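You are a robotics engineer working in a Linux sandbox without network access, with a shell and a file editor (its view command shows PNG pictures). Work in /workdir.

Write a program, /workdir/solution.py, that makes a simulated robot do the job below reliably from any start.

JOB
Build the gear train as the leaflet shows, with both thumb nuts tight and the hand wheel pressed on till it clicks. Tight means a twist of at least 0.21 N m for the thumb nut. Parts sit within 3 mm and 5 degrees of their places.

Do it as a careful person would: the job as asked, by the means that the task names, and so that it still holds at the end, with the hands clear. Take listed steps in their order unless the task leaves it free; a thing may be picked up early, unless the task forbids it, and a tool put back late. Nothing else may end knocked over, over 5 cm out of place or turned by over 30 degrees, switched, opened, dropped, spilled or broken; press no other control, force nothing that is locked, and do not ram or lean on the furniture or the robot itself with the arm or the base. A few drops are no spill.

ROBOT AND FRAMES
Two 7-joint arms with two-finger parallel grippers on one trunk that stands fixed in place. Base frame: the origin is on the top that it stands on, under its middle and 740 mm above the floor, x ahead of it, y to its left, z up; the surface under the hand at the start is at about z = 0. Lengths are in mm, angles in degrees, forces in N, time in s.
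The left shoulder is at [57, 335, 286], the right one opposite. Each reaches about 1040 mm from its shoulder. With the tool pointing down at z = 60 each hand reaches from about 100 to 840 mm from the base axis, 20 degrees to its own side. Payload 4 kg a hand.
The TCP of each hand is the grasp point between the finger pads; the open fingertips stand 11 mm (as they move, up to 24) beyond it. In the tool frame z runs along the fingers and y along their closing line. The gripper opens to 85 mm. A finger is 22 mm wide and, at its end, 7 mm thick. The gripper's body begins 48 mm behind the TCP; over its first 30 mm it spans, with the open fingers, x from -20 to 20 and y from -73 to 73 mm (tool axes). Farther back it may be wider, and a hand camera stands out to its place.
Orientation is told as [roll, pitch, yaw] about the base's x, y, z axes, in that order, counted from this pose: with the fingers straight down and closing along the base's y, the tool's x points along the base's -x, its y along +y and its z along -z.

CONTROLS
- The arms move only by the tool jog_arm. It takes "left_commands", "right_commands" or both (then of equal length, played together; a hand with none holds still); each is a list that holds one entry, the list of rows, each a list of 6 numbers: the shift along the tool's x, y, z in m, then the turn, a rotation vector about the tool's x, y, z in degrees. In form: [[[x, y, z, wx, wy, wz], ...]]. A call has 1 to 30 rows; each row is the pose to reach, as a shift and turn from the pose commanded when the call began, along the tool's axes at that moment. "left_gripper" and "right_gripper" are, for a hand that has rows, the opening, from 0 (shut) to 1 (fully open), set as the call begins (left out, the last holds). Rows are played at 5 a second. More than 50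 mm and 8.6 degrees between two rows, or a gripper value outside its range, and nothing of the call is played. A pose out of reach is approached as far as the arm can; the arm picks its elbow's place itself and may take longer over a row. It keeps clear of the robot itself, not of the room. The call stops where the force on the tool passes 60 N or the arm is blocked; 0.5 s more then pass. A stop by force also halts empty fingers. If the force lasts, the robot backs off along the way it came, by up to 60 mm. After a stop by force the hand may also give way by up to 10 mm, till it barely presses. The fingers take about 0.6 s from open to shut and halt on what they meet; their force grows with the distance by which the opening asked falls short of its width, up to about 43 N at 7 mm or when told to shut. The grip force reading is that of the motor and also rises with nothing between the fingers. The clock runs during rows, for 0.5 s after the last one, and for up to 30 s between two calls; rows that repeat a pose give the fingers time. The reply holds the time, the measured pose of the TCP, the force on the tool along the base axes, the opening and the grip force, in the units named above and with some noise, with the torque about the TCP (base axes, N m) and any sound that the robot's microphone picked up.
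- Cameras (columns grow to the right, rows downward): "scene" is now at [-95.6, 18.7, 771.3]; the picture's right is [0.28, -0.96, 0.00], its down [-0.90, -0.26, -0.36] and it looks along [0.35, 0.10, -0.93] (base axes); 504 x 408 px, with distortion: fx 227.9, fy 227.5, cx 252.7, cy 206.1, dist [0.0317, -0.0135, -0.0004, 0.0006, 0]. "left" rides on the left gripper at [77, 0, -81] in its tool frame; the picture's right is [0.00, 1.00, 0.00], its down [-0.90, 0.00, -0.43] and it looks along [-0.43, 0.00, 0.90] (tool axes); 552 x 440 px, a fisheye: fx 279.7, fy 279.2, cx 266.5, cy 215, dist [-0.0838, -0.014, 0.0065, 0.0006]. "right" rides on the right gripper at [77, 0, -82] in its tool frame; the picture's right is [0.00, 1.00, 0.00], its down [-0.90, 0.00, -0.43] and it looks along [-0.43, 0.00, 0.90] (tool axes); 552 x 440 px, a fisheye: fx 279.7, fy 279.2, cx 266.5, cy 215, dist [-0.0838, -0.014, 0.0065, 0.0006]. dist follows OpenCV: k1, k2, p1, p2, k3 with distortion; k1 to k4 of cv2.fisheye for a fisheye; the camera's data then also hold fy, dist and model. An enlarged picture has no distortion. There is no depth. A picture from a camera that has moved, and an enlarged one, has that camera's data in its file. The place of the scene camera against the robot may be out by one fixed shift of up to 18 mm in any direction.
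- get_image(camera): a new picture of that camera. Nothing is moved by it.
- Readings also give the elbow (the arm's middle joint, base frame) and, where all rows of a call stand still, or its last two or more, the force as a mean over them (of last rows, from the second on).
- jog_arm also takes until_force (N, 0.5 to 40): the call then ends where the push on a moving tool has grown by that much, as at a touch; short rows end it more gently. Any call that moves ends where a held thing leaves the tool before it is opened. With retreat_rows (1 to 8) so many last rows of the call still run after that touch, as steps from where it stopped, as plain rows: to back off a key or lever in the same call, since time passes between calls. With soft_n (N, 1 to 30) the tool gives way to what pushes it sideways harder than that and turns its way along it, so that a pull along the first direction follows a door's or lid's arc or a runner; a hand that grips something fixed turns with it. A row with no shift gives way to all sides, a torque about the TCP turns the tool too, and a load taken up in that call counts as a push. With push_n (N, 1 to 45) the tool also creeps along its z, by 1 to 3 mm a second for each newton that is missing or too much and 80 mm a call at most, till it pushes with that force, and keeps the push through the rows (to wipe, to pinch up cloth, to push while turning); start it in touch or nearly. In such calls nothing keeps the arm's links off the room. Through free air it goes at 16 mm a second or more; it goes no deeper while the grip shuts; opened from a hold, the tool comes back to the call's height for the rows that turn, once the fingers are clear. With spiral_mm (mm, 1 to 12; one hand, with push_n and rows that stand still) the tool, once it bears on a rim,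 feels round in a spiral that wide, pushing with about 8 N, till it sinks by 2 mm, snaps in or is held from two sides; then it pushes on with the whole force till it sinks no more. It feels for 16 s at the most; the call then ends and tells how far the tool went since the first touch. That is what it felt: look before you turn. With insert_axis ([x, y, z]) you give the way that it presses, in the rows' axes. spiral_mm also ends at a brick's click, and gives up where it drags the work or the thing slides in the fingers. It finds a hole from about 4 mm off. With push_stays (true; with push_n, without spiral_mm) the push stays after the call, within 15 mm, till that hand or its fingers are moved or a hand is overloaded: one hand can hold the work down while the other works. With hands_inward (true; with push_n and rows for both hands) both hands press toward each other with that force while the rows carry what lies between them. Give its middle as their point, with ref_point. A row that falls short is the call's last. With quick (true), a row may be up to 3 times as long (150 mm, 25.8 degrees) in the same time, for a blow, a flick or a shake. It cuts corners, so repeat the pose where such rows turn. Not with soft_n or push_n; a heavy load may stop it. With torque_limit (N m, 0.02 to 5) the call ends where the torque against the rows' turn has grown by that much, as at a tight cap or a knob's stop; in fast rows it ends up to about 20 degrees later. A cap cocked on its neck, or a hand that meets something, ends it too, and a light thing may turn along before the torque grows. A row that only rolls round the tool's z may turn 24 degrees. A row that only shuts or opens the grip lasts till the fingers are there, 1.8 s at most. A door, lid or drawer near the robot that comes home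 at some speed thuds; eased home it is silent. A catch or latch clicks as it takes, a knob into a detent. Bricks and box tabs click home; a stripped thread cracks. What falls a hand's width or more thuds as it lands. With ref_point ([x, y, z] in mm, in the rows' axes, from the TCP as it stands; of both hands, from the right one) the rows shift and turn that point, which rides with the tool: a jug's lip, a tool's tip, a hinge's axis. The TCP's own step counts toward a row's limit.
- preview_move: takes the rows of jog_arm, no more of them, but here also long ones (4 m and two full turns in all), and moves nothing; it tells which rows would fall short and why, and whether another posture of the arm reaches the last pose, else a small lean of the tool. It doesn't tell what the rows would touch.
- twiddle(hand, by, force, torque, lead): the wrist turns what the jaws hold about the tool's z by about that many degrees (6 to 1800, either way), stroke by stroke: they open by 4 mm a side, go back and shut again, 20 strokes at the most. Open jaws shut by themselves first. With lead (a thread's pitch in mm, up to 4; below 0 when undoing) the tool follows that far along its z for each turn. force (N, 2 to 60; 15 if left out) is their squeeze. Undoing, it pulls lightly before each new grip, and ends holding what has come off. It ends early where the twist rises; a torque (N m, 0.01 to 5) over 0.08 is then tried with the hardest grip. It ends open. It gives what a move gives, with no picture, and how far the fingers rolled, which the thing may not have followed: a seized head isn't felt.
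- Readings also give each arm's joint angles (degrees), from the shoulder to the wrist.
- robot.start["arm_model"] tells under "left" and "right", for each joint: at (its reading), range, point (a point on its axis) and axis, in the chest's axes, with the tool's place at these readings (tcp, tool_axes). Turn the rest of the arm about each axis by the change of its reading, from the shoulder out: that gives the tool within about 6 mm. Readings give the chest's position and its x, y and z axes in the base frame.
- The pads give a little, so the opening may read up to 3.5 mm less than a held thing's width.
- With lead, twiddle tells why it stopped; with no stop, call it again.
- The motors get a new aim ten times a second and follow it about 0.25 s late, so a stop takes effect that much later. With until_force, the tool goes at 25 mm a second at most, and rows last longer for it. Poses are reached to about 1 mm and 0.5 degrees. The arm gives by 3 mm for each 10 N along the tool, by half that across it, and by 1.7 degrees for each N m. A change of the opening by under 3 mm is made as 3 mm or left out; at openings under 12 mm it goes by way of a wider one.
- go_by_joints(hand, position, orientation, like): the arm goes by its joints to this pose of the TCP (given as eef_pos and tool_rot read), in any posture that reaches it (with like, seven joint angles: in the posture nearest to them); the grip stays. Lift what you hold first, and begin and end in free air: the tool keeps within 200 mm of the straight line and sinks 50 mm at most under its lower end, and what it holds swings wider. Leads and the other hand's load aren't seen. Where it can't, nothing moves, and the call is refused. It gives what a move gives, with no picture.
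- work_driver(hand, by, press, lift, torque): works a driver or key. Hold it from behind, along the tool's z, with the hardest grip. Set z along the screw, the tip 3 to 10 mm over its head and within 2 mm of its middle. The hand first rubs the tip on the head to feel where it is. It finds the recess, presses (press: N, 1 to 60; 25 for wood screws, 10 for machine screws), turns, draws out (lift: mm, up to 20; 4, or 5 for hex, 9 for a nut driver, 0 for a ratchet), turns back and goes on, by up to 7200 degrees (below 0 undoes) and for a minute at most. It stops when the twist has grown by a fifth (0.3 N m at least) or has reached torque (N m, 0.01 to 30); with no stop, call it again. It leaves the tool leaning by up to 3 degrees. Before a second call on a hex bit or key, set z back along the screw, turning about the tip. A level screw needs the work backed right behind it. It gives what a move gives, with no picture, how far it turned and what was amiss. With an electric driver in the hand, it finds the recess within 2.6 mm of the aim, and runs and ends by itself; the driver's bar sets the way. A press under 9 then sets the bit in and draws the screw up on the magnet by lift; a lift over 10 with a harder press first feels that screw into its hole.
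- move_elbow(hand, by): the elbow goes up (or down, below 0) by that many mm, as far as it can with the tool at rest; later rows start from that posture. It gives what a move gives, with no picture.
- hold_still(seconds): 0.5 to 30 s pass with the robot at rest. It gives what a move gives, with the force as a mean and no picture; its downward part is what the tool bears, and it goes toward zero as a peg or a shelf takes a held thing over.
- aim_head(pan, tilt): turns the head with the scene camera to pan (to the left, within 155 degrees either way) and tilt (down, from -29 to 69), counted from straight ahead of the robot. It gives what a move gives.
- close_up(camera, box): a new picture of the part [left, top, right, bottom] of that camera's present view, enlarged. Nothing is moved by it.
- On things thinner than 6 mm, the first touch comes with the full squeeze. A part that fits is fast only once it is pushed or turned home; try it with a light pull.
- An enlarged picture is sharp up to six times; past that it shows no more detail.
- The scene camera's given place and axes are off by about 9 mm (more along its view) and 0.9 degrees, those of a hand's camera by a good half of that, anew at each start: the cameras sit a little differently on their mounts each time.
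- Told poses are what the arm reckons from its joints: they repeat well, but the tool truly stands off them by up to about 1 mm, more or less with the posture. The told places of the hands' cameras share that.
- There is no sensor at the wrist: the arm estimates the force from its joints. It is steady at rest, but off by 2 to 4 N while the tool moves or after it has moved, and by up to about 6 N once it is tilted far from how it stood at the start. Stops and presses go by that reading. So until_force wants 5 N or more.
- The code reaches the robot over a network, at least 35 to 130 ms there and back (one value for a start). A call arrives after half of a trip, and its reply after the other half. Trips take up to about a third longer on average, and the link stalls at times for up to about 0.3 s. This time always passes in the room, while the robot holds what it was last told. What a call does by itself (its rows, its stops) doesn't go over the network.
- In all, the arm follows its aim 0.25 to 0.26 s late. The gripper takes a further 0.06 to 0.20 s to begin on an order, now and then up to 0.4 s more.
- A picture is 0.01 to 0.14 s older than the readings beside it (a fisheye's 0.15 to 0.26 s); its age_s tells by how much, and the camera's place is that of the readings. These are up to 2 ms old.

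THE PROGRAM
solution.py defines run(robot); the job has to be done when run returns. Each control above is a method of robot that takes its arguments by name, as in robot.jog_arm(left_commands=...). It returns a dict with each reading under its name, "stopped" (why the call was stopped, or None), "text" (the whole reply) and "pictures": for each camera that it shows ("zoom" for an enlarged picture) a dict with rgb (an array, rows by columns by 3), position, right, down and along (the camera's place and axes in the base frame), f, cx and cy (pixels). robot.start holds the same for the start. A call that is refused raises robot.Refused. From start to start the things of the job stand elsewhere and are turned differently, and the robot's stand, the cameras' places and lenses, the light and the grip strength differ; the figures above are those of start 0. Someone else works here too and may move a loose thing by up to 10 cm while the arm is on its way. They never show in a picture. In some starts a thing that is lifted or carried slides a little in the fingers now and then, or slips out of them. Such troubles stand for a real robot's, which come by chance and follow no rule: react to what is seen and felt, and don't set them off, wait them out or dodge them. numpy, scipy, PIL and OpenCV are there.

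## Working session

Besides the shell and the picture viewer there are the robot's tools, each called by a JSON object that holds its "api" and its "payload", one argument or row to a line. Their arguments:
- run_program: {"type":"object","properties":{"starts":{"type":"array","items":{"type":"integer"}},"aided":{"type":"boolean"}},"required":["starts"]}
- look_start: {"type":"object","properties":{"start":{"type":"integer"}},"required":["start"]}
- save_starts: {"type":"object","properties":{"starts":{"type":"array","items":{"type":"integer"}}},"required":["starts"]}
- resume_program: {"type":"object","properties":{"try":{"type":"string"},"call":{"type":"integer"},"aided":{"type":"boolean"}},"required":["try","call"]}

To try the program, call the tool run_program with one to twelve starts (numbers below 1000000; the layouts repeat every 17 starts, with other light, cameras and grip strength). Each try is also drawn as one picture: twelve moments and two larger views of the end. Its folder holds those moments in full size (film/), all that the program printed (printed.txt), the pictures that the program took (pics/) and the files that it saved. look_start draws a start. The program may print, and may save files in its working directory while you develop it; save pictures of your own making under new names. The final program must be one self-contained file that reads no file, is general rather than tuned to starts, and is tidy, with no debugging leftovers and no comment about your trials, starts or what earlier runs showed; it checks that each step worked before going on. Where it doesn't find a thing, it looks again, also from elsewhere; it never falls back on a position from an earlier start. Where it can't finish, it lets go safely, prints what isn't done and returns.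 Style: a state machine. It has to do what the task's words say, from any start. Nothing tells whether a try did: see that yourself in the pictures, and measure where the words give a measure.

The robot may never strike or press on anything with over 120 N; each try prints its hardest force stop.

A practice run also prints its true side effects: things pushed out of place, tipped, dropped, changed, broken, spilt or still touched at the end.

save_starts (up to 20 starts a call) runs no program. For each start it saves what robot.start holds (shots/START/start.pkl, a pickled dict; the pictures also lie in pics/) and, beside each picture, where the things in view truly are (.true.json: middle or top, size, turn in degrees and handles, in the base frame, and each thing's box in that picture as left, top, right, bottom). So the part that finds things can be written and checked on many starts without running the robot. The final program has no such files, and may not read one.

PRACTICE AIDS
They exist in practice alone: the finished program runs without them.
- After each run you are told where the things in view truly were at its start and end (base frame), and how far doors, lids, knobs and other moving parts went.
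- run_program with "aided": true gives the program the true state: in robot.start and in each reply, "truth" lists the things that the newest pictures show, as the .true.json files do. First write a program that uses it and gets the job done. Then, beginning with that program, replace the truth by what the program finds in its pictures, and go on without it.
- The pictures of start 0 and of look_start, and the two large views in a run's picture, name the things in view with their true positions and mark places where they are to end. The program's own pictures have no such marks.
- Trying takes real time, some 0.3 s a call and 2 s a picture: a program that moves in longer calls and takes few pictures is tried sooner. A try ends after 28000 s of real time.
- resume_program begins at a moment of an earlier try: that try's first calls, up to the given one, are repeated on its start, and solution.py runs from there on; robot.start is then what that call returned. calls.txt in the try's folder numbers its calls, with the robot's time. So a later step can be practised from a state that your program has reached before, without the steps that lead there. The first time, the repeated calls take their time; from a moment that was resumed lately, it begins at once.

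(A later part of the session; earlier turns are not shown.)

```bash
cd /workdir; cat src/30_arm.py src/50_plan.py
```

```text
# ---------------------------------------------------------------------------- the arms

FULL_OPENING = 85.0
PAD_HALF_WIDTH = 11.0
TRAVEL_HEIGHT = 128.0       # of the TCP, with the empty fingers over everything but the leaflet
PARK_HEIGHT = 320.0
WRIST_TURN_LIMIT = 150.0
WRIST_RANGE = (258.0, 720.0)  # from the shoulder to the wrist's centre
EASY_REACH = 470.0
UPPER_ARM, FOREARM = 421.0, 314.0
RESTING_JOINTS = [-80.0, 8.0, 0.0, 92.0, 0.0, 80.0, 0.0]
TOUCH_FORCE = 9.0
ROW_STEP, ROW_TURN = 36.0, 7.5
STILL = [0.0] * 6


def finger_reach(opening):
    """How far the fingertips stand beyond the TCP."""
    return math.sqrt(57.15 ** 2 - (opening / 2 - 6) ** 2) - 33.15


def hand_spheres(opening):
    """Spheres (x, y, z, radius) in the tool frame that cover the hand and the wrist."""
    tip, pad = finger_reach(opening), opening / 2
    finger = [(x, pad + 3.5, tip - 4, 4) for x in (-8, -3, 3, 8)]
    finger += [(x, pad + 7, tip - rise, 7.5) for x in (-5, 5) for rise in (13, 22, 31)]
    finger += [(x, pad + 12 + (42 - pad) * k, tip - 42 - 24 * k, 11 + 6 * k)
               for x in (-6, 6) for k in (0, 0.33, 0.67, 1)]
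    finger += [(0, 54, -72, 23), (0, 22, -72, 27), (60, 22, -152, 31)]
    middle = [(0, 0, -112, 42), (-42, 0, -100, 26), (50, 0, -105, 25), (84, 0, -99, 27)]
    middle += [(0, 0, -rise, 50) for rise in range(150, 311, 40)]
    return np.array(finger + [(x, -y, z, r) for x, y, z, r in finger] + middle, float)


class Link:
    """Calls the robot and keeps its newest readings."""

    def __init__(self, robot):
        self.robot = robot
        self.readings = robot.start
        self.sounds = []

    def __call__(self, control, **arguments):
        try:
            reply = getattr(self.robot, control)(**arguments)
        except self.robot.Refused as refusal:
            raise Setback(f"{control} was refused: {refusal}") from refusal
        if "left_eef_pos" in reply:
            self.readings = reply
        self.sounds += re.findall(r"heard: (.*)", reply["text"])
        return reply


class Arm:
    def __init__(self, link, side):
        self.link, self.side = link, side
        self.sign = 1.0 if side == "left" else -1.0
        start = link.robot.start
        model = start["arm_model"][side]
        joints = np.array(model["point"])
        self.shoulder = np.array([*joints[0, :2], joints[1, 2]]) + start["chest position"]
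        self.hand_length = np.linalg.norm(model["tcp"] - joints[5])
        self.mount = np.zeros(6)    # the camera's shift and turn from where it is told to be
        self.plate = None           # the plate's placement as this arm sees it
        self.rest = np.array([*(self.shoulder + 370 * direction(80 * self.sign))[:2],
                              PARK_HEIGHT, 80 * self.sign, 0.0])
        self.parked = False
        self.way_back = []          # along the way that it last took
        self.camera = start["pictures"][side]
        self.camera_pose = self.axes.T @ np.array(
            [self.camera["position"] - self.position]
            + [self.camera[axis] for axis in ("right", "down", "along")]).T

    def reading(self, name):
        return self.link.readings[f"{self.side}_{name}"]

    @property
    def position(self):
        return np.array(self.reading("eef_pos"), float)

    @property
    def axes(self):
        turn = Rotation.from_euler("xyz", self.reading("tool_rot"), degrees=True)
        return turn.as_matrix() @ TOOL_DOWN

    @property
    def opening(self):
        return self.reading("gripper_width")

    @property
    def squeezing(self):
        """Whether the fingers press on something between them."""
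        return self.opening > 4 and self.reading("grasp_force") > 5

    @property
    def pose(self):
        """The present pose, with its heading wound as the wrist's last joint is."""
        position, axes = self.position, self.axes
        heading = bearing(axes[:, 1]) + 90.0
        lean = math.degrees(math.asin(axes[:, 2] @ direction(heading)))
        wound = self.azimuth(position) - self.sign * self.reading("joint angles")[6]
        return np.array([*position, wound + wrap(heading - wound), lean])

    @property
    def solids(self):
        """The links and the hand, as convex solids."""
        wrist = self.position - self.hand_length * self.axes[:, 2]
        joints = (self.shoulder * (1, 1, 0), self.shoulder, self.reading("elbow"), wrist,
                  self.position)
        return [np.concatenate([end + radius * BALL for end in ends])
                for radius, *ends in zip((50, 65, 55, 75), joints, joints[1:])]

    def azimuth(self, points):
        return bearing(np.asarray(points)[..., :2] - self.shoulder[:2])

    def wound(self, point, heading, lean=0.0):
        """A pose whose heading is wound so that the wrist's last joint allows it."""
        azimuth = self.azimuth(point)
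        return np.array([*point[:3], azimuth + wrap(heading - azimuth), lean])

    def wrist_turn(self, poses):
        return np.abs(np.asarray(poses)[..., 3] - self.azimuth(poses))

    def in_range(self, poses, spare=0.0):
        """A quick test of reach; the robot's own preview has the last word.

        The upper arm must never stand upright, since the shoulder may flip over there.
        """
        poses = np.atleast_2d(poses)
        wrists = poses[:, :3] - self.hand_length * attitude(poses)[:, :, 2] - self.shoulder
        spans = np.linalg.norm(wrists, axis=1)
        return np.min([spans - WRIST_RANGE[0], WRIST_RANGE[1] - spans,
                       np.linalg.norm(wrists[:, :2], axis=1) - 150,
                       np.linalg.norm(wrists - UPPER_ARM * UP, axis=1) - FOREARM - 20]) > spare

    def swing(self, start, end):
        """Waypoints from one pose to another, on an arc round the shoulder."""
        first, last = ([distance(pose, self.shoulder), self.azimuth(pose), *pose[2:]]
                       for pose in (start, end))
        arc = np.linspace(first, last, 2 + int(abs(last[1] - first[1]) / 25))[1:]
        return [np.array([*(self.shoulder + reach * direction(azimuth))[:2], *rest])
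                for reach, azimuth, *rest in arc]

    def rows(self, poses):
        axes = self.axes
        shifts = (poses[:, :3] - self.position) @ axes / 1000.0
        turns = Rotation.from_matrix(axes.T @ attitude(poses)).as_rotvec(degrees=True)
        for before, turn in zip(turns, turns[1:]):      # keep on turning past half a turn
            whole = 360.0 * turn / (np.linalg.norm(turn) + 1e-9)
            turn += whole * round((before - turn) @ whole / 360.0 ** 2)
        return np.hstack([shifts, turns]).tolist()

    def reaches(self, waypoints):
        poses = subdivide([self.pose, *waypoints], 1000.0, 40.0)
        poses = poses[::-math.ceil(len(poses) / 30)][::-1]
        reply = self.link("preview_move", **{f"{self.side}_commands": [self.rows(poses)]})
        return "fall short" not in reply["text"]

    def jog(self, rows, opening=None, **options):
        options[f"{self.side}_commands"] = [rows]
        if opening is not None:
            options[f"{self.side}_gripper"] = min(1.0, opening / FULL_OPENING)
        self.parked = False
        return self.link("jog_arm", **options)

    def take(self, way, step=ROW_STEP, opening=None):
        start, self.way_back = self.pose, []
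        self.follow(way, step, opening)
        self.way_back = [*way[::-1], start]

    def follow(self, waypoints, step=ROW_STEP, opening=None):
        """Moves through free air, and makes sure of having arrived."""
        poses = subdivide([self.pose, *waypoints], step, ROW_TURN)
        for batch in np.array_split(poses, math.ceil(len(poses) / 20)):
            if not self.arrives(batch, opening):
                rest = subdivide([self.pose, batch[-1]], step, ROW_TURN)
                if len(rest) > 2 or not self.arrives(rest, opening):
                    raise Setback(f"the {self.side} arm fell short")

    def arrives(self, poses, opening=None):
        rows = self.rows(poses)
        stopped = self.jog(rows + rows[-1:], opening)["stopped"]
        if stopped:
            raise Setback(f"the {self.side} arm was {stopped.split(';')[0]}")
        return np.linalg.norm(self.position - poses[-1, :3]) < 5

    def settle(self, pose):
        """Moves to a pose nearby and trims what the arm misses it by."""
        self.follow([pose])
        for _ in range(2):
            error = pose - self.pose
            if math.hypot(*error[:2]) > 0.6 or abs(error[3]) > 0.3:
                self.follow([self.pose + 0.6 * error])

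    def rise(self, z):
        """Goes straight up to a height, or as far toward it as the arm can."""
        if self.position[2] < z - 1:
            self.arrives(subdivide([self.pose, at_height(self.pose, z)], ROW_STEP, ROW_TURN))

    def lower(self, z, force=TOUCH_FORCE):
        """Goes straight down to a height; tells whether a touch ended that."""
        down = self.axes.T @ UP * (z - self.position[2])
        count = min(29, max(1, math.ceil(np.linalg.norm(down) / 4)))
        rows = [[*(down * (i + 1) / count / 1000.0), 0.0, 0.0, 0.0] for i in range(count)]
        return bool(self.jog(rows + rows[-1:], until_force=force)["stopped"])

    def raise_elbow(self):
        """Undoes the sideways drift of the elbow that long moves bring."""
        _, lift, twist = self.reading("joint angles")[:3]
        if abs(twist) > 35 and lift > 5:
            self.link("move_elbow", hand=self.side, by=300)

    def park(self):
        """At the resting place there is room to set a flipped shoulder right."""
        if self.reading("joint angles")[1] < 0:
            self.link("go_by_joints", hand=self.side, position=self.reading("eef_pos"),
                      orientation=self.reading("tool_rot"), like=RESTING_JOINTS)
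        self.raise_elbow()
        self.parked = True

    def twist(self, by, torque):
        """Turns a nut down; tells whether the torque was reached."""
        stopped = self.link("twiddle", hand=self.side, by=by, force=15, torque=torque,
                            lead=THREAD_LEAD)["stopped"]
        if stopped and "rose to the torque" not in stopped:
            raise Setback(f"the turning stopped: {stopped}")
        return bool(stopped)

    def set_opening(self, opening):
        self.jog([STILL] * 4, opening)

    def picture(self, points):
        """An enlarged picture of the points from the hand's camera."""
        self.link("hold_still", seconds=0.5)
        offset, right, down, along = (self.axes @ self.camera_pose).T
        whole = dict(self.camera, position=self.position + offset, right=right, down=down,
                     along=along)
        return enlarge(self.link, self.side, View(whole, self.mount), points, 0.8)


# ---------------------------------------------------------------------------- planning

FINGER_ROOM = 16.0          # how much wider than a part the fingers open
TIGHT_ROOM = 7.0            # the same, where the part lies close to something
FINGER_GAP = 1.8            # between the fingertips and what a part stands on
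CARRY_HEIGHT = 98.0         # of a carried part's lowest point
UPRIGHT_LEANS = (0, 10, -10, 20, -20, 30, -30, 38, -38)
LEAN_RANGE = (-44.0, 60.0)  # beyond it the camera or the wrist comes too near the table


def across(radius):
    """The opening of fingers that hold a round section, which may have teeth."""
    return 2 * TEETH_OUT * radius - 1


@dataclass(frozen=True)
class Hold:
    """Where and how the fingers take a part."""

    heading: float
    lean: float
    level: float        # along the part's axis, from its foot
    width: float
    room: float = FINGER_ROOM
    aside: float = 0.0  # off that axis, toward the heading
    rise: float = 0.0

    @classmethod
    def usual(cls, part, heading, lean=0.0, room=FINGER_ROOM):
        """An upright part is held by its hub, a toppled one where it is widest."""
        if not part.toppled:
            return cls(heading, lean, part.kind.grip, part.kind.width, room)
        radius, bottom, top = max(part.kind.profile)
        return cls(heading, lean, (bottom + top) / 2, across(radius), room)

    @property
    def opening(self):
        return self.width + self.room

    def turn(self, part):
        """From the hand's heading to the part's yaw, in whole quarter turns."""
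        if part.directed:
            return 90 * round(wrap(part.yaw - self.heading) / 90)
        return 180 if self.lean > 0 else 0

    def upright_lean(self, part):
        """The lean at which the hand has the part as nearly upright as it can."""
        return float(np.clip(self.lean + direction(self.turn(part))[0] * part.tilt, *LEAN_RANGE))

    def rights(self, part):
        """Whether that stands the part up, or at least lays it from its head on its side."""
        tilt_left = abs(part.tilt) - abs(self.upright_lean(part) - self.lean)
        return tilt_left < (90 if part.tilt > 150 else part.kind.safe_tilt)

    def pose(self, arm, part):
        heading = part.yaw - self.turn(part) if part.directed else self.heading
        axes = attitude((0, 0, 0, heading, self.lean))
        dip = PAD_HALF_WIDTH * axes[2, 0]   # of the pads' low corner under their middle
        tips = part.place(self.aside * direction(heading - part.yaw) + self.level * UP)
        if part.toppled:
            tips += 7.0 * axes[:, 2]
        else:
            tips += abs(dip) * UP + 0.9 * dip * direction(heading)
        floor = 0.0 if part.kind is BRIDGE else part.bottom
        tips[2] = max(tips[2], floor + FINGER_GAP + abs(dip)) + self.rise
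        return arm.wound(tips - finger_reach(self.width) * axes[:, 2], heading, self.lean)


class Grip:
    """How a part sits in a hand that took it at a pose, and at what lean it is put down."""

    def __init__(self, arm, part, hold, pose):
        self.arm, self.part, self.hold, self.start = arm, part, hold, pose
        self.turn = hold.turn(part)
        self.sense, endwise, _ = direction(self.turn).round()
        self.foot = (part.foot - pose[:3]) @ attitude(pose) * (1, abs(endwise), 1)
        self.lean = pose[4] + hold.rights(part) * (hold.upright_lean(part) - hold.lean)

    def tilt_at(self, lean):
        return self.part.tilt - self.sense * (lean - self.start[4])

    def part_at(self, pose):
        return Part(self.part.kind, pose[:3] + attitude(pose) @ self.foot, pose[3] + self.turn,
                    self.tilt_at(pose[4]))

    def pose_for(self, foot, heading):
        position = foot - attitude((0, 0, 0, heading, self.lean)) @ self.foot
        return self.arm.wound(position, heading, self.lean)

    def lifted(self, pose, bottom=CARRY_HEIGHT):
        return at_height(pose, pose[2] + bottom - self.part_at(pose).bottom)

    def standing(self, spot, heading):
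        """The lowest pose over a spot that the part and the fingers allow."""
        pose = self.pose_for(spot, heading)
        pose[:2] += (spot - self.part_at(pose).middle)[:2]
        pose, axes = self.lifted(pose, spot[2]), attitude(pose)
        corner = finger_reach(self.hold.width) * axes[2, 2] - PAD_HALF_WIDTH * abs(axes[2, 0])
        return at_height(pose, max(pose[2], FINGER_GAP - corner))

    @property
    def body(self):
        held = self.part_at(self.start).points[::2]
        held = (held - self.start[:3]) @ attitude(self.start)
        return np.vstack([hand_spheres(self.hold.width), np.c_[held, np.full(len(held), 2.0)]])


@dataclass
class Plan:
    arm: Arm
    hold: Hold
    goal_heading: float
    spot: np.ndarray = None     # where the part is set down on its way; None: on its pin


def room_at(arm, pose, opening, blocks):
    """The room that the open hand has on its way down to a pose; below 0 if it has none."""
    way = subdivide([at_height(pose, TRAVEL_HEIGHT + 20), pose], 20.0, 8.0)
    if arm.wrist_turn(pose) > WRIST_TURN_LIMIT or not arm.in_range(way):
        return -math.inf
    body = hand_spheres(opening)
    if clearance([block((0, 0), 0, 1e4)], body[body[:, 3] > 12], pose) < 2:
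        return -math.inf
    return clearance(blocks, body, way)


class Planner:
    """Chooses the arm and the hold, and a free spot where no hold leads straight to the pin."""

    def __init__(self, bench):
        self.bench = bench
        self.tried = []     # poses that this step has used: a second attempt prefers others

    def cost(self, arm, pose, opening, blocks):
        """How strained, cramped or stale a pose is; endless where the hand has no room."""
        room = room_at(arm, pose, opening, blocks)
        repeats = sum(np.all(np.abs(pose - old) < (6, 6, 4, 25, 7)) for old in self.tried)
        return arm.wrist_turn(pose) / 15 - min(room, 14.0) + 10 * repeats if room > 0 else math.inf

    def headings(self, part):
        if part.directed:
            return [part.yaw, part.yaw + 180]
        return self.bench.plate[3] + np.arange(0, 360, 15)

    def usual_holds(self, part, leans, room=FINGER_ROOM):
        return [Hold.usual(part, heading, lean, room)
                for lean in leans for heading in self.headings(part)]

    def odd_holds(self, part):
        """Holds that get a part out of a tight place: off its middle, higher up, end to end."""
        kind = part.kind
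        plain = [hold for room in (FINGER_ROOM, TIGHT_ROOM)
                 for hold in self.usual_holds(part, (0, 18, -18, 36, -36), room)]
        if not part.toppled:
            asides = range(-90, 91, 15) if kind is BRIDGE else (-6, -3, 0, 3, 6)
            return [replace(hold, aside=aside, rise=rise) for hold in plain for aside in asides
                    for rise in (0, 5) if hold.room == TIGHT_ROOM]
        holds = [replace(hold, level=level, width=across(radius), rise=rise)
                 for hold in plain for radius, bottom, top in kind.profile
                 for level in np.linspace(bottom - 3, top + 3, 5) for rise in (0, 3)]
        if abs(abs(part.tilt) - 90) < 15:
            holds += [replace(hold, heading=hold.heading + 90, level=kind.height / 2,
                              width=kind.height, aside=aside, rise=rise)
                      for hold in plain for aside in range(-8, 9, 2) for rise in (0, 6)]
        return holds

    def righting_holds(self, part):
        leans = np.linspace(*LEAN_RANGE, 27) if part.fallen else UPRIGHT_LEANS
        return [hold for hold in self.usual_holds(part, leans) if hold.rights(part)]

    def obstacles(self, part, width, room):
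        """What is in the way of the fingers, with the wider sections of a toppled part."""
        own = [piece for piece, (radius, _, _) in zip(part_blocks(part, 1), part.kind.profile)
               if part.toppled and across(radius) > width]
        return np.array(self.bench.blocks(part, tight=room < FINGER_ROOM) + own)

    def grips(self, arm, part, holds):
        """Those of the holds that the hand has room for, the easiest first."""
        obstacles, usual = functools.cache(self.obstacles), Hold.usual(part, 0)

        def cost(grip):
            hold = grip.hold
            oddness = (abs(hold.level - usual.level) + abs(hold.aside)) / 5 + hold.rise / 2
            leaning = max(abs(hold.lean), abs(grip.lean)) / (4 if part.fallen else 1)
            return (self.cost(arm, grip.start, hold.opening, obstacles(part, hold.width, hold.room))
                    + oddness + leaning + abs(grip.tilt_at(grip.lean)) - hold.room)

        return cheapest([Grip(arm, part, hold, hold.pose(arm, part)) for hold in holds], cost)

    def seat_poses(self, arm, step):
        """The clear poses for holding a part on its pin, with the fingers across the row."""
        seated = Part(step.kind, to_base(arm.plate, (step.station, 0, step.let_go)), arm.plate[3])
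        poses = [Hold.usual(seated, seated.yaw + turn).pose(arm, seated) for turn in (0, 180)]
        opening, blocks = step.kind.width + FINGER_ROOM, self.bench.standing_blocks()
        return cheapest(poses, lambda pose: self.cost(arm, pose, opening, blocks))

    def free_spots(self, part, step):
        """Places for a part from which some arm can take it straight to its pin."""
        bench = self.bench
        blocks = bench.blocks(without=part)
        placers = [arm for arm in bench.arms if self.seat_poses(arm, step)]
        posts = [(0, 0)] + [arm.shoulder for arm in bench.arms]

        def cost(spot):
            there = Part(part.kind, spot, bench.plate[3])
            room = clearances(blocks, there.points).min()
            handy = any(arm.in_range(Hold.usual(there, 0).pose(arm, there), spare=35)
                        for arm in placers)
            aside = min(distance(spot, post) for post in posts)
            if room < 22 or not handy or aside < 165 or not bench.is_table(spot):
                return math.inf
            repeats = sum(distance(spot, old) < 50 for old in self.tried)
            return (distance(spot, part.foot) / 10 + distance(spot, bench.plate) / 20
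                    + 10 * repeats - min(room, 50))

        spots = to_base(bench.plate, grid(range(-330, 331, 30), range(-240, 121, 30)))
        return cheapest(spots, cost)

    def can_right(self, part, blocks):
        """Whether a hand can stand the part up, once it has settled on the table."""
        tilt = min((0, *part.kind.falls), key=lambda tilt: abs(tilt - part.tilt))
        part = part.moved(0 * UP, tilt=tilt - part.tilt)
        part = part.moved(-part.bottom * UP)
        return any(room_at(arm, hold.pose(arm, part), hold.opening, blocks) > 8
                   for hold in self.righting_holds(part) for arm in self.bench.arms)

    def releases(self, grip, spots):
        """The spots where the hand can set the part down, each with its pose there.

        A part that stays toppled is laid so that it can be stood up next.
        """
        blocks, opening = self.bench.blocks(without=grip.part), grip.hold.width + FINGER_ROOM
        turns = [-grip.turn] if grip.part.kind is BRIDGE else range(0, 360, 20)
        for spot in spots:
            poses = [grip.standing(spot, self.bench.plate[3] + turn) for turn in turns]
            for pose in cheapest(poses, lambda pose: self.cost(grip.arm, pose, opening, blocks)):
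                if grip.hold.rights(grip.part) or self.can_right(grip.part_at(pose), blocks):
                    yield spot, pose
                    break

    def way_to_grasp(self, grip):
        arm, grasp = grip.arm, grip.start
        self.bench.give_way_to(arm)
        arm.raise_elbow()
        hover = at_height(grasp, max(TRAVEL_HEIGHT, grip.lifted(grasp)[2]))
        ways = self.bench.routes(arm, arm.pose, hover, hand_spheres(grip.hold.opening))
        return next((way for way in itertools.islice(ways, 2) if arm.reaches([*way, grasp])), None)

    def leads_on(self, grip, there, goal):
        """Whether the arm, having gone that way to the grasp, can carry the part to the goal."""
        lifted = grip.lifted(grip.start)
        carries = self.bench.routes(grip.arm, lifted, grip.lifted(goal), grip.body, grip.part)
        return any(grip.arm.reaches([*there, lifted, *carry, goal])
                   for carry in itertools.islice(carries, 2))

    def straight_to_pin(self, arm, part, step, holds):
        goals = [] if part.fallen else self.seat_poses(arm, step)
        for grip in self.grips(arm, part, holds)[:6] if goals else []:
            there = self.way_to_grasp(grip)
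            for goal in goals if there else []:
                reversed_bridge = abs(wrap(grip.part_at(goal).yaw - arm.plate[3])) > 90
                if part.kind is BRIDGE and reversed_bridge:
                    continue
                if self.leads_on(grip, there, goal):
                    return Plan(arm, grip.hold, goal[3])
        return None

    def by_way_of_spot(self, arm, part, step, holds):
        attitudes = {}
        for grip in self.grips(arm, part, holds):
            attitudes.setdefault((grip.hold.heading, grip.hold.lean), grip)
        spots = self.free_spots(part, step)[:40] if attitudes else []
        for grip in itertools.islice(attitudes.values(), 30):
            there = self.way_to_grasp(grip)
            releases = self.releases(grip, spots if there else [])
            for spot, goal in itertools.islice(releases, 0, 9, 3):
                if self.leads_on(grip, there, goal):
                    return Plan(arm, grip.hold, goal[3], spot)
        return None

    def plan(self, part, step):
        pin = to_base(self.bench.plate, (step.station, 0, 0))

        def strain(arm):
            reaches = [distance(point, arm.shoulder) for point in (part.foot, pin)]
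            return max(abs(reach - EASY_REACH) for reach in reaches) + 40 * arm.parked

        ways = ((self.straight_to_pin, self.usual_holds(part, (0,))),
                (self.straight_to_pin, self.usual_holds(part, (0,), TIGHT_ROOM)),
                (self.by_way_of_spot, self.righting_holds(part)),
                (self.by_way_of_spot, self.odd_holds(part)))
        for (way, holds), arm in itertools.product(ways, cheapest(self.bench.arms, strain)):
            plan = way(arm, part, step, holds)
            if plan:
                return plan
        raise Setback(f"no arm can take the {part.kind.name}")
```

```bash
cd /workdir; cat src/40_room.py; cat work/t_g.py; echo ------; cat work/t_g2.py; echo -----; cat work/t_exam.py; echo ----; cat work/fake.py
```

```text
# ---------------------------------------------------------------------------- the bench

TRUNK_RADIUS = 52.0
ARM_BASE_RADIUS = 52.0
BRACKET = slab((84, 25), 70, 150) - (22, 0, 0)     # on the trunk, for the head's pole
FLATS = (((0, 0, 0), PLATE_HALF, PLATE_TOP), ((0, STAND_OFFSET, 0), STAND_HALF, RACK_TOP),
         (RACK_OFFSET, RACK_HALF, RACK_TOP))


def block(centre, top, radius=0.0, half=(0.0, 0.0), yaw=0.0):
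    """An upright prism over a rectangle that is grown by a radius."""
    return [centre[0], centre[1], yaw, half[0], half[1], radius, top]


def part_blocks(part, margin):
    if not part.directed:
        return [block(part.foot, part.foot[2] + top + margin, radius * TEETH_OUT + margin)
                for radius, _, top in part.kind.profile]
    blocks = []
    for solid in part.solids:
        centre = solid.mean(0)
        half = np.abs(to_local(np.array([*centre, part.yaw]), solid)).max(0)
        blocks.append(block(centre, centre[2] + half[2] + margin, margin, half, part.yaw))
    return blocks


def beyond(first, second):
    """The distance from a corner's region, given the distances beyond its two sides."""
    outside = np.hypot(np.maximum(first, 0), np.maximum(second, 0))
    return outside + np.minimum(np.maximum(first, second), 0)


def clearances(blocks, points):
    """How far each point is from the nearest block; below 0 inside it."""
    x, y, yaw, half_x, half_y, radius, top = np.asarray(blocks, float).T
    cos, sin = np.cos(np.radians(yaw)), np.sin(np.radians(yaw))
    dx, dy = points[..., 0, None] - x, points[..., 1, None] - y
    beside = beyond(np.abs(dx * cos + dy * sin) - half_x, np.abs(dy * cos - dx * sin) - half_y)
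    return beyond(beside - radius, points[..., 2, None] - top).min(-1)


def clearance(blocks, body, poses):
    """How near a body of spheres in the tool frame comes to the blocks at these poses."""
    poses = np.atleast_2d(poses)
    centres = np.einsum("pij,sj->psi", attitude(poses), body[:, :3]) + poses[:, None, :3]
    return (clearances(blocks, centres) - body[:, 3]).min()


@dataclass
class Bench:
    """Where things stand, as last seen."""

    arms: list
    plate: np.ndarray = None
    leaflet: np.ndarray = None      # the middle of its front edge; its own y runs backward
    parts: list = field(default_factory=list)   # the loose ones
    mounted: list = field(default_factory=list)
    tiles: list = field(default_factory=list)   # the head's last sights of the table
    measured: bool = False      # whether the hands' cameras have made these places exact

    def wanted(self):
        """The kinds of the parts that are still to be mounted, the widest first."""
        kinds = dict.fromkeys(step.kind for step in STEPS[len(self.mounted):])
        return sorted(kinds, key=lambda kind: -kind.radius)

    def loose(self, kind):
        return [part for part in self.parts if part.kind is kind]

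    def holds(self, point):
        """Whether a point lies in the work area, which ends at the leaflet."""
        return (distance(point, self.plate) < 600 and point[0] > -130
                and to_local(self.leaflet, point)[1] < 110)

    def floor(self, point):
        """The height of the flat thing under a point."""
        local = to_local(self.plate, point)
        for middle, half, top in FLATS:
            if np.all(np.abs(local - middle)[:2] < half):
                return top
        return 0.0

    def rests_plainly(self, part):
        """Whether a part is where one picture is enough to tell how it lies."""
        if part.kind is BRIDGE:
            return distance(part.foot, to_base(self.plate, (0, STAND_OFFSET, 0))) < 15
        return not part.fallen and part.foot[2] < RACK_TOP + 1

    def is_table(self, point):
        """Whether the head has seen bare table all round a point."""
        points = np.concatenate([disc(point, radius) for radius in (8, 18, 28)])
        return any(tile.sample(tile.likeness(("wood",)), tile.project(points)).min() > 0
                   for tile in self.tiles)

    def pins(self):
        return [to_base(self.plate, cylinder((station, 0), PIN_RADIUS, PLATE_TOP, top))
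                for station, top in PINS]

    def fixtures(self):
        """The plate, the stand and the rack with its pegs, as convex solids."""
        solids = [slab(half, 0, top) + middle for middle, half, top in FLATS]
        solids += [slab((6, STAND_HALF[1]), 0, STAND_TOP + 6) + (s, STAND_OFFSET, 0)
                   for s in (-STAND_POST, STAND_POST)]
        solids += [cylinder((s, 0), 4, 0, 20) + RACK_OFFSET for s in RACK_PEGS]
        return [to_base(self.plate, solid) for solid in solids]

    def scenery(self):
        """The leaflet and the robot's feet, as convex solids."""
        tent = np.concatenate([LEAFLET_FACE, LEAFLET_FACE * (1, 0, 0) + (0, LEAFLET_DEPTH, 0)])
        return [to_base(self.leaflet, tent), cylinder((0, 0), TRUNK_RADIUS - 5, 0, 60), BRACKET,
                *(cylinder(arm.shoulder, ARM_BASE_RADIUS - 5, 0, 150) for arm in self.arms)]

    def fixture_blocks(self, margin):
        pieces = [(middle, top, 0, half) for middle, half, top in FLATS]
        pieces += [((station, 0, 0), top, PIN_RADIUS, (0, 0)) for station, top in PINS]
        pieces += [((s, STAND_OFFSET, 0), STAND_TOP + 6, 1, (6, STAND_HALF[1]))
                   for s in (-STAND_POST, STAND_POST)]
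        pieces += [(np.add(RACK_OFFSET, (s, 0, 0)), 22, PIN_RADIUS, (0, 0)) for s in RACK_PEGS]
        return [block(to_base(self.plate, middle), top, radius + margin, half, self.plate[3])
                for middle, top, radius, half in pieces]

    def standing_blocks(self, tight=False):
        """The robot's own feet, the leaflet as a stair, and whatever lies behind the leaflet."""
        blocks = [block((0, 0), 1000, TRUNK_RADIUS)]
        blocks += [block(arm.shoulder, arm.shoulder[2], ARM_BASE_RADIUS) for arm in self.arms]
        if self.leaflet is not None:
            back, top = LEAFLET_RIDGE
            margin = 1 if tight else 10 if self.measured else 30
            for share in np.linspace(0, 1, 14, endpoint=False):
                half = (LEAFLET_HALF_WIDTH, (LEAFLET_DEPTH - share * back) / 2)
                centre = to_base(self.leaflet, (0, LEAFLET_DEPTH - half[1], 0))
                blocks.append(block(centre, top * (share + 1 / 14) + margin, margin, half,
                                    self.leaflet[3]))
            behind = to_base(self.leaflet, (0, LEAFLET_DEPTH + 500, 0))
            blocks.append(block(behind, top, 0, (1000, 500), self.leaflet[3]))
        return blocks

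    def blocks(self, without=None, tight=False):
        """All that is in the way; tight blocks leave only the margin of the hand's spheres."""
        others = [part for part in self.parts + self.mounted if part is not without]
        return (self.standing_blocks(tight) + self.fixture_blocks(-0.5 if tight else 1.5)
                + [piece for part in others for piece in part_blocks(part, -0.5 if tight else 3)])

    def give_way_to(self, arm):
        for other in self.arms:
            if other is not arm and not other.parked:
                other.rise(TRAVEL_HEIGHT)
                self.travel(other, other.rest, opening=FULL_OPENING)
                other.park()

    def routes(self, arm, start, end, body, without=None):
        """Ways between two poses that keep the body clear, in one swing or by one corner."""
        blocks = self.blocks(without)
        least = min(4.0, clearance(blocks, body, [start, end]) - 0.5)
        spots = [start[:2], end[:2]]
        spots += [(arm.shoulder + reach * direction(arm.sign * angle))[:2]
                  for reach in range(270, 661, 65) for angle in range(-90, 91, 12)]
        corners = [arm.wound((*spot, high[2]), like[3], like[4])
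                   for spot in spots for like in (end, start)
                   for high in sorted((start, end), key=lambda pose: -pose[2])]
        corners.sort(key=lambda c: round(distance(start, c) + distance(c, end) - c[2] / 4))
        direct = [arm.swing(start, end)] if abs(start[2] - end[2]) < 80 else []
        cornered = (arm.swing(start, corner) + arm.swing(corner, end) for corner in corners
                    if arm.wrist_turn(corner) < WRIST_TURN_LIMIT)
        for way in itertools.chain(direct, cornered):
            poses = subdivide([start, *way], 15.0, 8.0)
            if arm.in_range(poses, spare=-6) and clearance(blocks, body, poses) >= least:
                yield way

    def way_to(self, arm, end, body=None, opening=None):
        arm.raise_elbow()
        if body is None:
            body = np.vstack([hand_spheres(width) for width in (arm.opening, opening or 0)])
        ways = itertools.islice(self.routes(arm, arm.pose, end, body), 12)
        return next(filter(arm.reaches, ways), None)

    def travel(self, arm, end, body=None, step=ROW_STEP, opening=None):
        """An empty hand that finds no way on first goes back the way it came."""
        way = self.way_to(arm, end, body, opening)
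        if not way and body is None and arm.way_back:
            arm.take(arm.way_back)
            way = self.way_to(arm, end, body, opening)
        if not way:
            raise Setback(f"no clear way for the {arm.side} arm")
        arm.take(way, step, opening)

    def handiest(self, point):
        return cheapest(self.arms, lambda arm: abs(distance(arm.shoulder, point) - EASY_REACH))

    def standpoints(self, arm, point, heading, z):
        """Clear poses of the open hand from which its camera sees a point, the nearest first."""
        ideal = point - 35 * direction(heading)
        for place in (ideal, *disc(ideal, 45, 8), *disc(ideal, 90, 8)):
            reach = np.clip(distance(place, arm.shoulder), 275, 680)
            place = arm.shoulder + reach * direction(arm.azimuth(place))
            pose = arm.wound((*place[:2], z), heading)
            if (distance(pose, point) < 260 and arm.wrist_turn(pose) < WRIST_TURN_LIMIT
                    and clearance(self.blocks(), hand_spheres(FULL_OPENING), pose) > 15):
                yield pose

    def visit(self, arm, point, turns, heights=(TRAVEL_HEIGHT, 180.0)):
        """Takes the hand to one such pose for each turn of it, if it can; yields at each."""
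        for turn, z in zip(turns, itertools.cycle(heights)):
            poses = self.standpoints(arm, point, arm.azimuth(point) + turn, z)
            for pose in itertools.islice(poses, 2):
                self.give_way_to(arm)
                way = self.way_to(arm, pose, opening=FULL_OPENING)
                if way:
                    arm.take(way, opening=FULL_OPENING)
                    yield pose
                    break


from fake import *
from multiprocessing import Pool
def rough(s,c):
    im=np.log(np.float32(s.rgb[...,1])+10); k=s.scale(c)
    d=np.abs(cv2.GaussianBlur(im,(0,0),.5*k)-cv2.GaussianBlur(im,(0,0),1.2*k))
    pts=np.concatenate([disc(c,r) for r in range(8,17)])
    v=s.sample(d,s.project(pts))
    return np.percentile(v,[40,50,60,70])*100
def one(r):
    L=load(r); out=[]
    if 'snap' not in L[0]: return []
    for i,e in enumerate(L):
        if e['step']==3 and e['cam']!='scene' and e['state'] in('approach','examine') and e['read'][e['cam']+'_eef_pos'][2]>110:
            T=[t for t in e['truth'] or [] if t['name']=='green gear']
            if not T: continue
            b,ey,s=replay(L,i); c=np.array(T[0]['centre'],float)
            if s.share_seen(Part(GREEN,c-15*UP).solids)>.9: out.append((r,i,T[0]['tilt'],round(s.scale(c),1),rough(s,c)))
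    return out
if __name__=='__main__':
    runs=[f.split('/')[-2] for pat in sys.argv[1:] for f in sorted(glob.glob(f'/workdir/runs/{pat}*/log.pkl'))]
    with Pool(4) as p: R=sum(p.map(one,runs),[])
    U=np.array([x[4] for x in R if x[2]<5]); print(len(U),np.percentile(U,[0,50,90,100],axis=0))
    for x in sorted([x for x in R if x[2]<5],key=lambda x:-x[4][1])[:3]: print(x)
    V=np.array([x[4] for x in R if x[2]==180]); print(len(V),np.percentile(V,[0,50,100],axis=0))
    for x in R:
        if 5<=x[2]<180: print(x)
------
from fake import *
L=load('029_start184')
for g in ((40,41,42),(51,52,53),(62,63,64)):
    S=[replay(L,i)[2] for i in g]; b,ey,_=replay(L,g[0]); m=sighted(S,b.loose(GREEN)[0]); print(g,m)
    for t in (0,40,148,151,180):
        c=cheapest([l.moved(m*(1,1,0)) for l in lies(GREEN,(t,))],lambda p:-rated(S,p).quality)[:3]
        p=best_of(refined(S,x) for x in c); print('  ',t,round(p.yaw),round(p.quality,3),p.middle)
-----
from fake import *
import itertools as it
def groups(L):
    for st,g in it.groupby(range(len(L)),key=lambda i:(L[i]['state'],str(L[i]['snap']['part']))):
        if st[0]=='examine': yield list(g)
def run_one(L,g):
    b,ey,s=replay(L,g[0]); t=L[g[0]]['snap']['part']; part=[p for p in b.parts if p.kind.name==t[0] and distance(p.foot,t[1])<1][0]
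    sights=[replay(L,i)[2] for i in g]; owns=[ey.focus(s,part.kind,but=part) for s in sights]; old=list(b.parts); t0=time.time(); ey.examine(part,sights)
    new=[p for p in b.parts if p not in old]
    return part,new[0] if new else None,sights,owns,time.time()-t0
if __name__=='__main__':
  ims=[];labs=[]
  for r in sys.argv[1:]:
    L=load(int(r) if r.isdigit() else r); seen=set()
    for g in groups(L):
        t=L[g[0]]['snap']['part']; T=[x for i in g for x in L[i]['truth'] or [] if x['name']==t[0]]
        if not T: continue
        x=min(T,key=lambda x:distance(x['centre'],t[1]))
        if tuple(x['centre']) in seen: continue
        seen.add(tuple(x['centre']))
        part,p,sights,owns,dt=run_one(L,g)
        if p is None: print(r,g,t[0],'LOST',x['centre'],x['tilt']); bad=True
        else:
            e=p.place((0,0,p.kind.height/2))-x['centre']; tt=x['tilt'] if p.kind not in(PILLAR,SPACER) else min(x['tilt'],180-x['tilt']); pt=p.tilt if p.kind not in(PILLAR,SPACER) else min(p.tilt,180-p.tilt)
            bad=np.linalg.norm(e)>3 or abs(pt-tt)>6 or p.quality<.8
            print(r,g[0],len(g),t[0],f'tilt {p.tilt:.0f}/{x["tilt"]} q {p.quality:.2f} err',e.round(1),f'{dt:.1f}s','<<<'*int(bad))
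        if bad:
            for s,o in zip(sights[:3],owns): ims.append(crop(s,o,part.kind,np.array(x['centre']),[(p or part,(0,255,0) if p else (0,0,255))],45,260)); labs.append(f'{r} {g[0]}')
  if ims: montage(ims[:36],'/workdir/work/m.png',6,1,labs)
----
from lib import *
import time
class FArm:
    def __init__(s,side): s.side=side; s.sign=1 if side=='left' else -1; s.mount=np.zeros(6); s.plate=None; s.shoulder=np.array([57,335*s.sign,286.]); s.e=None
    def reading(s,n): return s.e['read'][f'{s.side}_{n}']
    position=Arm.position; axes=Arm.axes; opening=Arm.opening
    def picture(s,points): return s.e['pic']
class FLink:
    def __init__(s,L):
        s.L=L; s.queue=[]
        class R: pass
        s.robot=R(); s.robot.start={'pictures':{c:[e for e in L if e['cam']==c and e['tag'] in('survey','cal')][0]['pic'] for c in('scene','left','right')}}
    def __call__(s,control,**k):
        if control=='get_image': return {'pictures':{'scene':s.L[0]['pic']}}
        if control=='close_up': return {'pictures':{'zoom':s.queue.pop(0)['pic']}}
def setup(r,cache=True):
    L=load(r); arms=[FArm('left'),FArm('right')]; b=Bench(arms); link=FLink(L); ey=Eyes(link,b)
    tag=lambda t:[e for e in L if e['tag']==t]
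    f=f'/workdir/work/cache_{r}.pkl'
    def hs(e):
        a=arms[e['cam']=='right']; a.e=e; return ey.hand_sight(a,None)
    if cache and os.path.exists(f):
        arms[0].mount,arms[0].plate,arms[1].mount,arms[1].plate,ey.mount,b.plate,b.leaflet=pickle.load(open(f,'rb')); ey.whole=View(L[0]['pic'],ey.mount)
        return L,b,ey,link,hs
    link.queue=tag('plate')+tag('leaflet'); ey.survey(0); b.first=(b.plate.copy(),b.leaflet.copy())
    for a in arms: ey.calibrate(a,[hs(e) for e in tag('cal') if e['cam']==a.side])
    link.queue=tag('plate')+tag('leaflet'); ey.anchor((arms[0].plate+arms[1].plate)/2)
    pickle.dump((arms[0].mount,arms[0].plate,arms[1].mount,arms[1].plate,ey.mount,b.plate,b.leaflet),open(f,'wb'))
    return L,b,ey,link,hs
def compare(parts,truth):
    out=[]; T=tparts(truth); used=set()
    for t in T:
        c=[p for p in parts if p.kind is t.kind and distance(p.foot,t.foot)<30]
        if not c: out.append('MISS '+t.kind.name+str(t.foot)); continue
        p=min(c,key=lambda p:distance(p.foot,t.foot)); used.add(id(p))
        out.append(f"{t.kind.name[:3] if t.kind is not PINION else 'pin'} {distance(p.foot,t.foot):.0f}/{p.quality*100:.0f}"+(f'T{p.tilt:.0f}' if p.tilt>1 else ''))
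    out+=[f'FALSE {p.kind.name}{p.foot.round(0)} {p.quality:.2f} T{p.tilt:.0f}' for p in parts if id(p) not in used]
    return ' '.join(out)
def crop(s,own,kind,centre,parts=(),half=45,size=200):
    p=s.project(centre); k=size/(2*half*s.scale(centre))
    M=np.array([[k,0,size/2-k*p[0]],[0,k,size/2-k*p[1]]]); W=lambda im,fl=cv2.INTER_CUBIC:cv2.warpAffine(im,M,(size,size),flags=fl)
    im=W(s.rgb[...,::-1].copy()); lk=W(np.float32(own.likeness(kind.colours)),cv2.INTER_LINEAR); hid=W(np.uint8(own.hidden),cv2.INTER_NEAREST)>0
    im[hid]=im[hid]*.6+np.array([90,0,90])
    cv2.drawContours(im,cv2.findContours(np.uint8(lk>0),cv2.RETR_LIST,cv2.CHAIN_APPROX_NONE)[0],-1,(255,255,0),1)
    for part,c in parts:
        for so in part.solids: cv2.polylines(im,[cv2.convexHull(np.int32(np.round(s.project(so)@M[:,:2].T+M[:,2])))],True,c,1)
    return im
def woods_before(L,i):
    if 'w' not in L[0]:
        w={}
        for e in L:
            c=e['cam']
            if c not in w: w[c]=wood_colour(e['pic']['rgb'])
            e['w']=dict(w); w[c]=wood_colour(e['pic']['rgb'],w[c])
    return dict(L[i]['w'])
def replay(L,i):
    e=L[i]; s=e['snap']; P=lambda t:Part(KINDS[t[0]],*t[1:])
    arms=[FArm('left'),FArm('right')]; b=Bench(arms,s['plate'],s['leaflet'],[P(t) for t in s['parts']],[P(t) for t in s['mounted']],measured=True)
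    for a,(m,p) in zip(arms,s['arms']): a.mount,a.plate,a.e,a.hand_length=m,p,e,309.5
    ey=Eyes.__new__(Eyes); ey.bench=b; ey.mount=s['mount']; ey.woods=woods_before(L,i)
    if e['cam']=='scene': sight=ey.sight('scene',e['pic'],ey.mount).without([x for a in arms for x in a.solids])
    else: sight=ey.hand_sight(arms[e['cam']=='right'],None)
    return b,ey,sight
for _n in 'solids pose azimuth wound wrist_turn in_range swing'.split(): setattr(FArm,_n,Arm.__dict__[_n])
```

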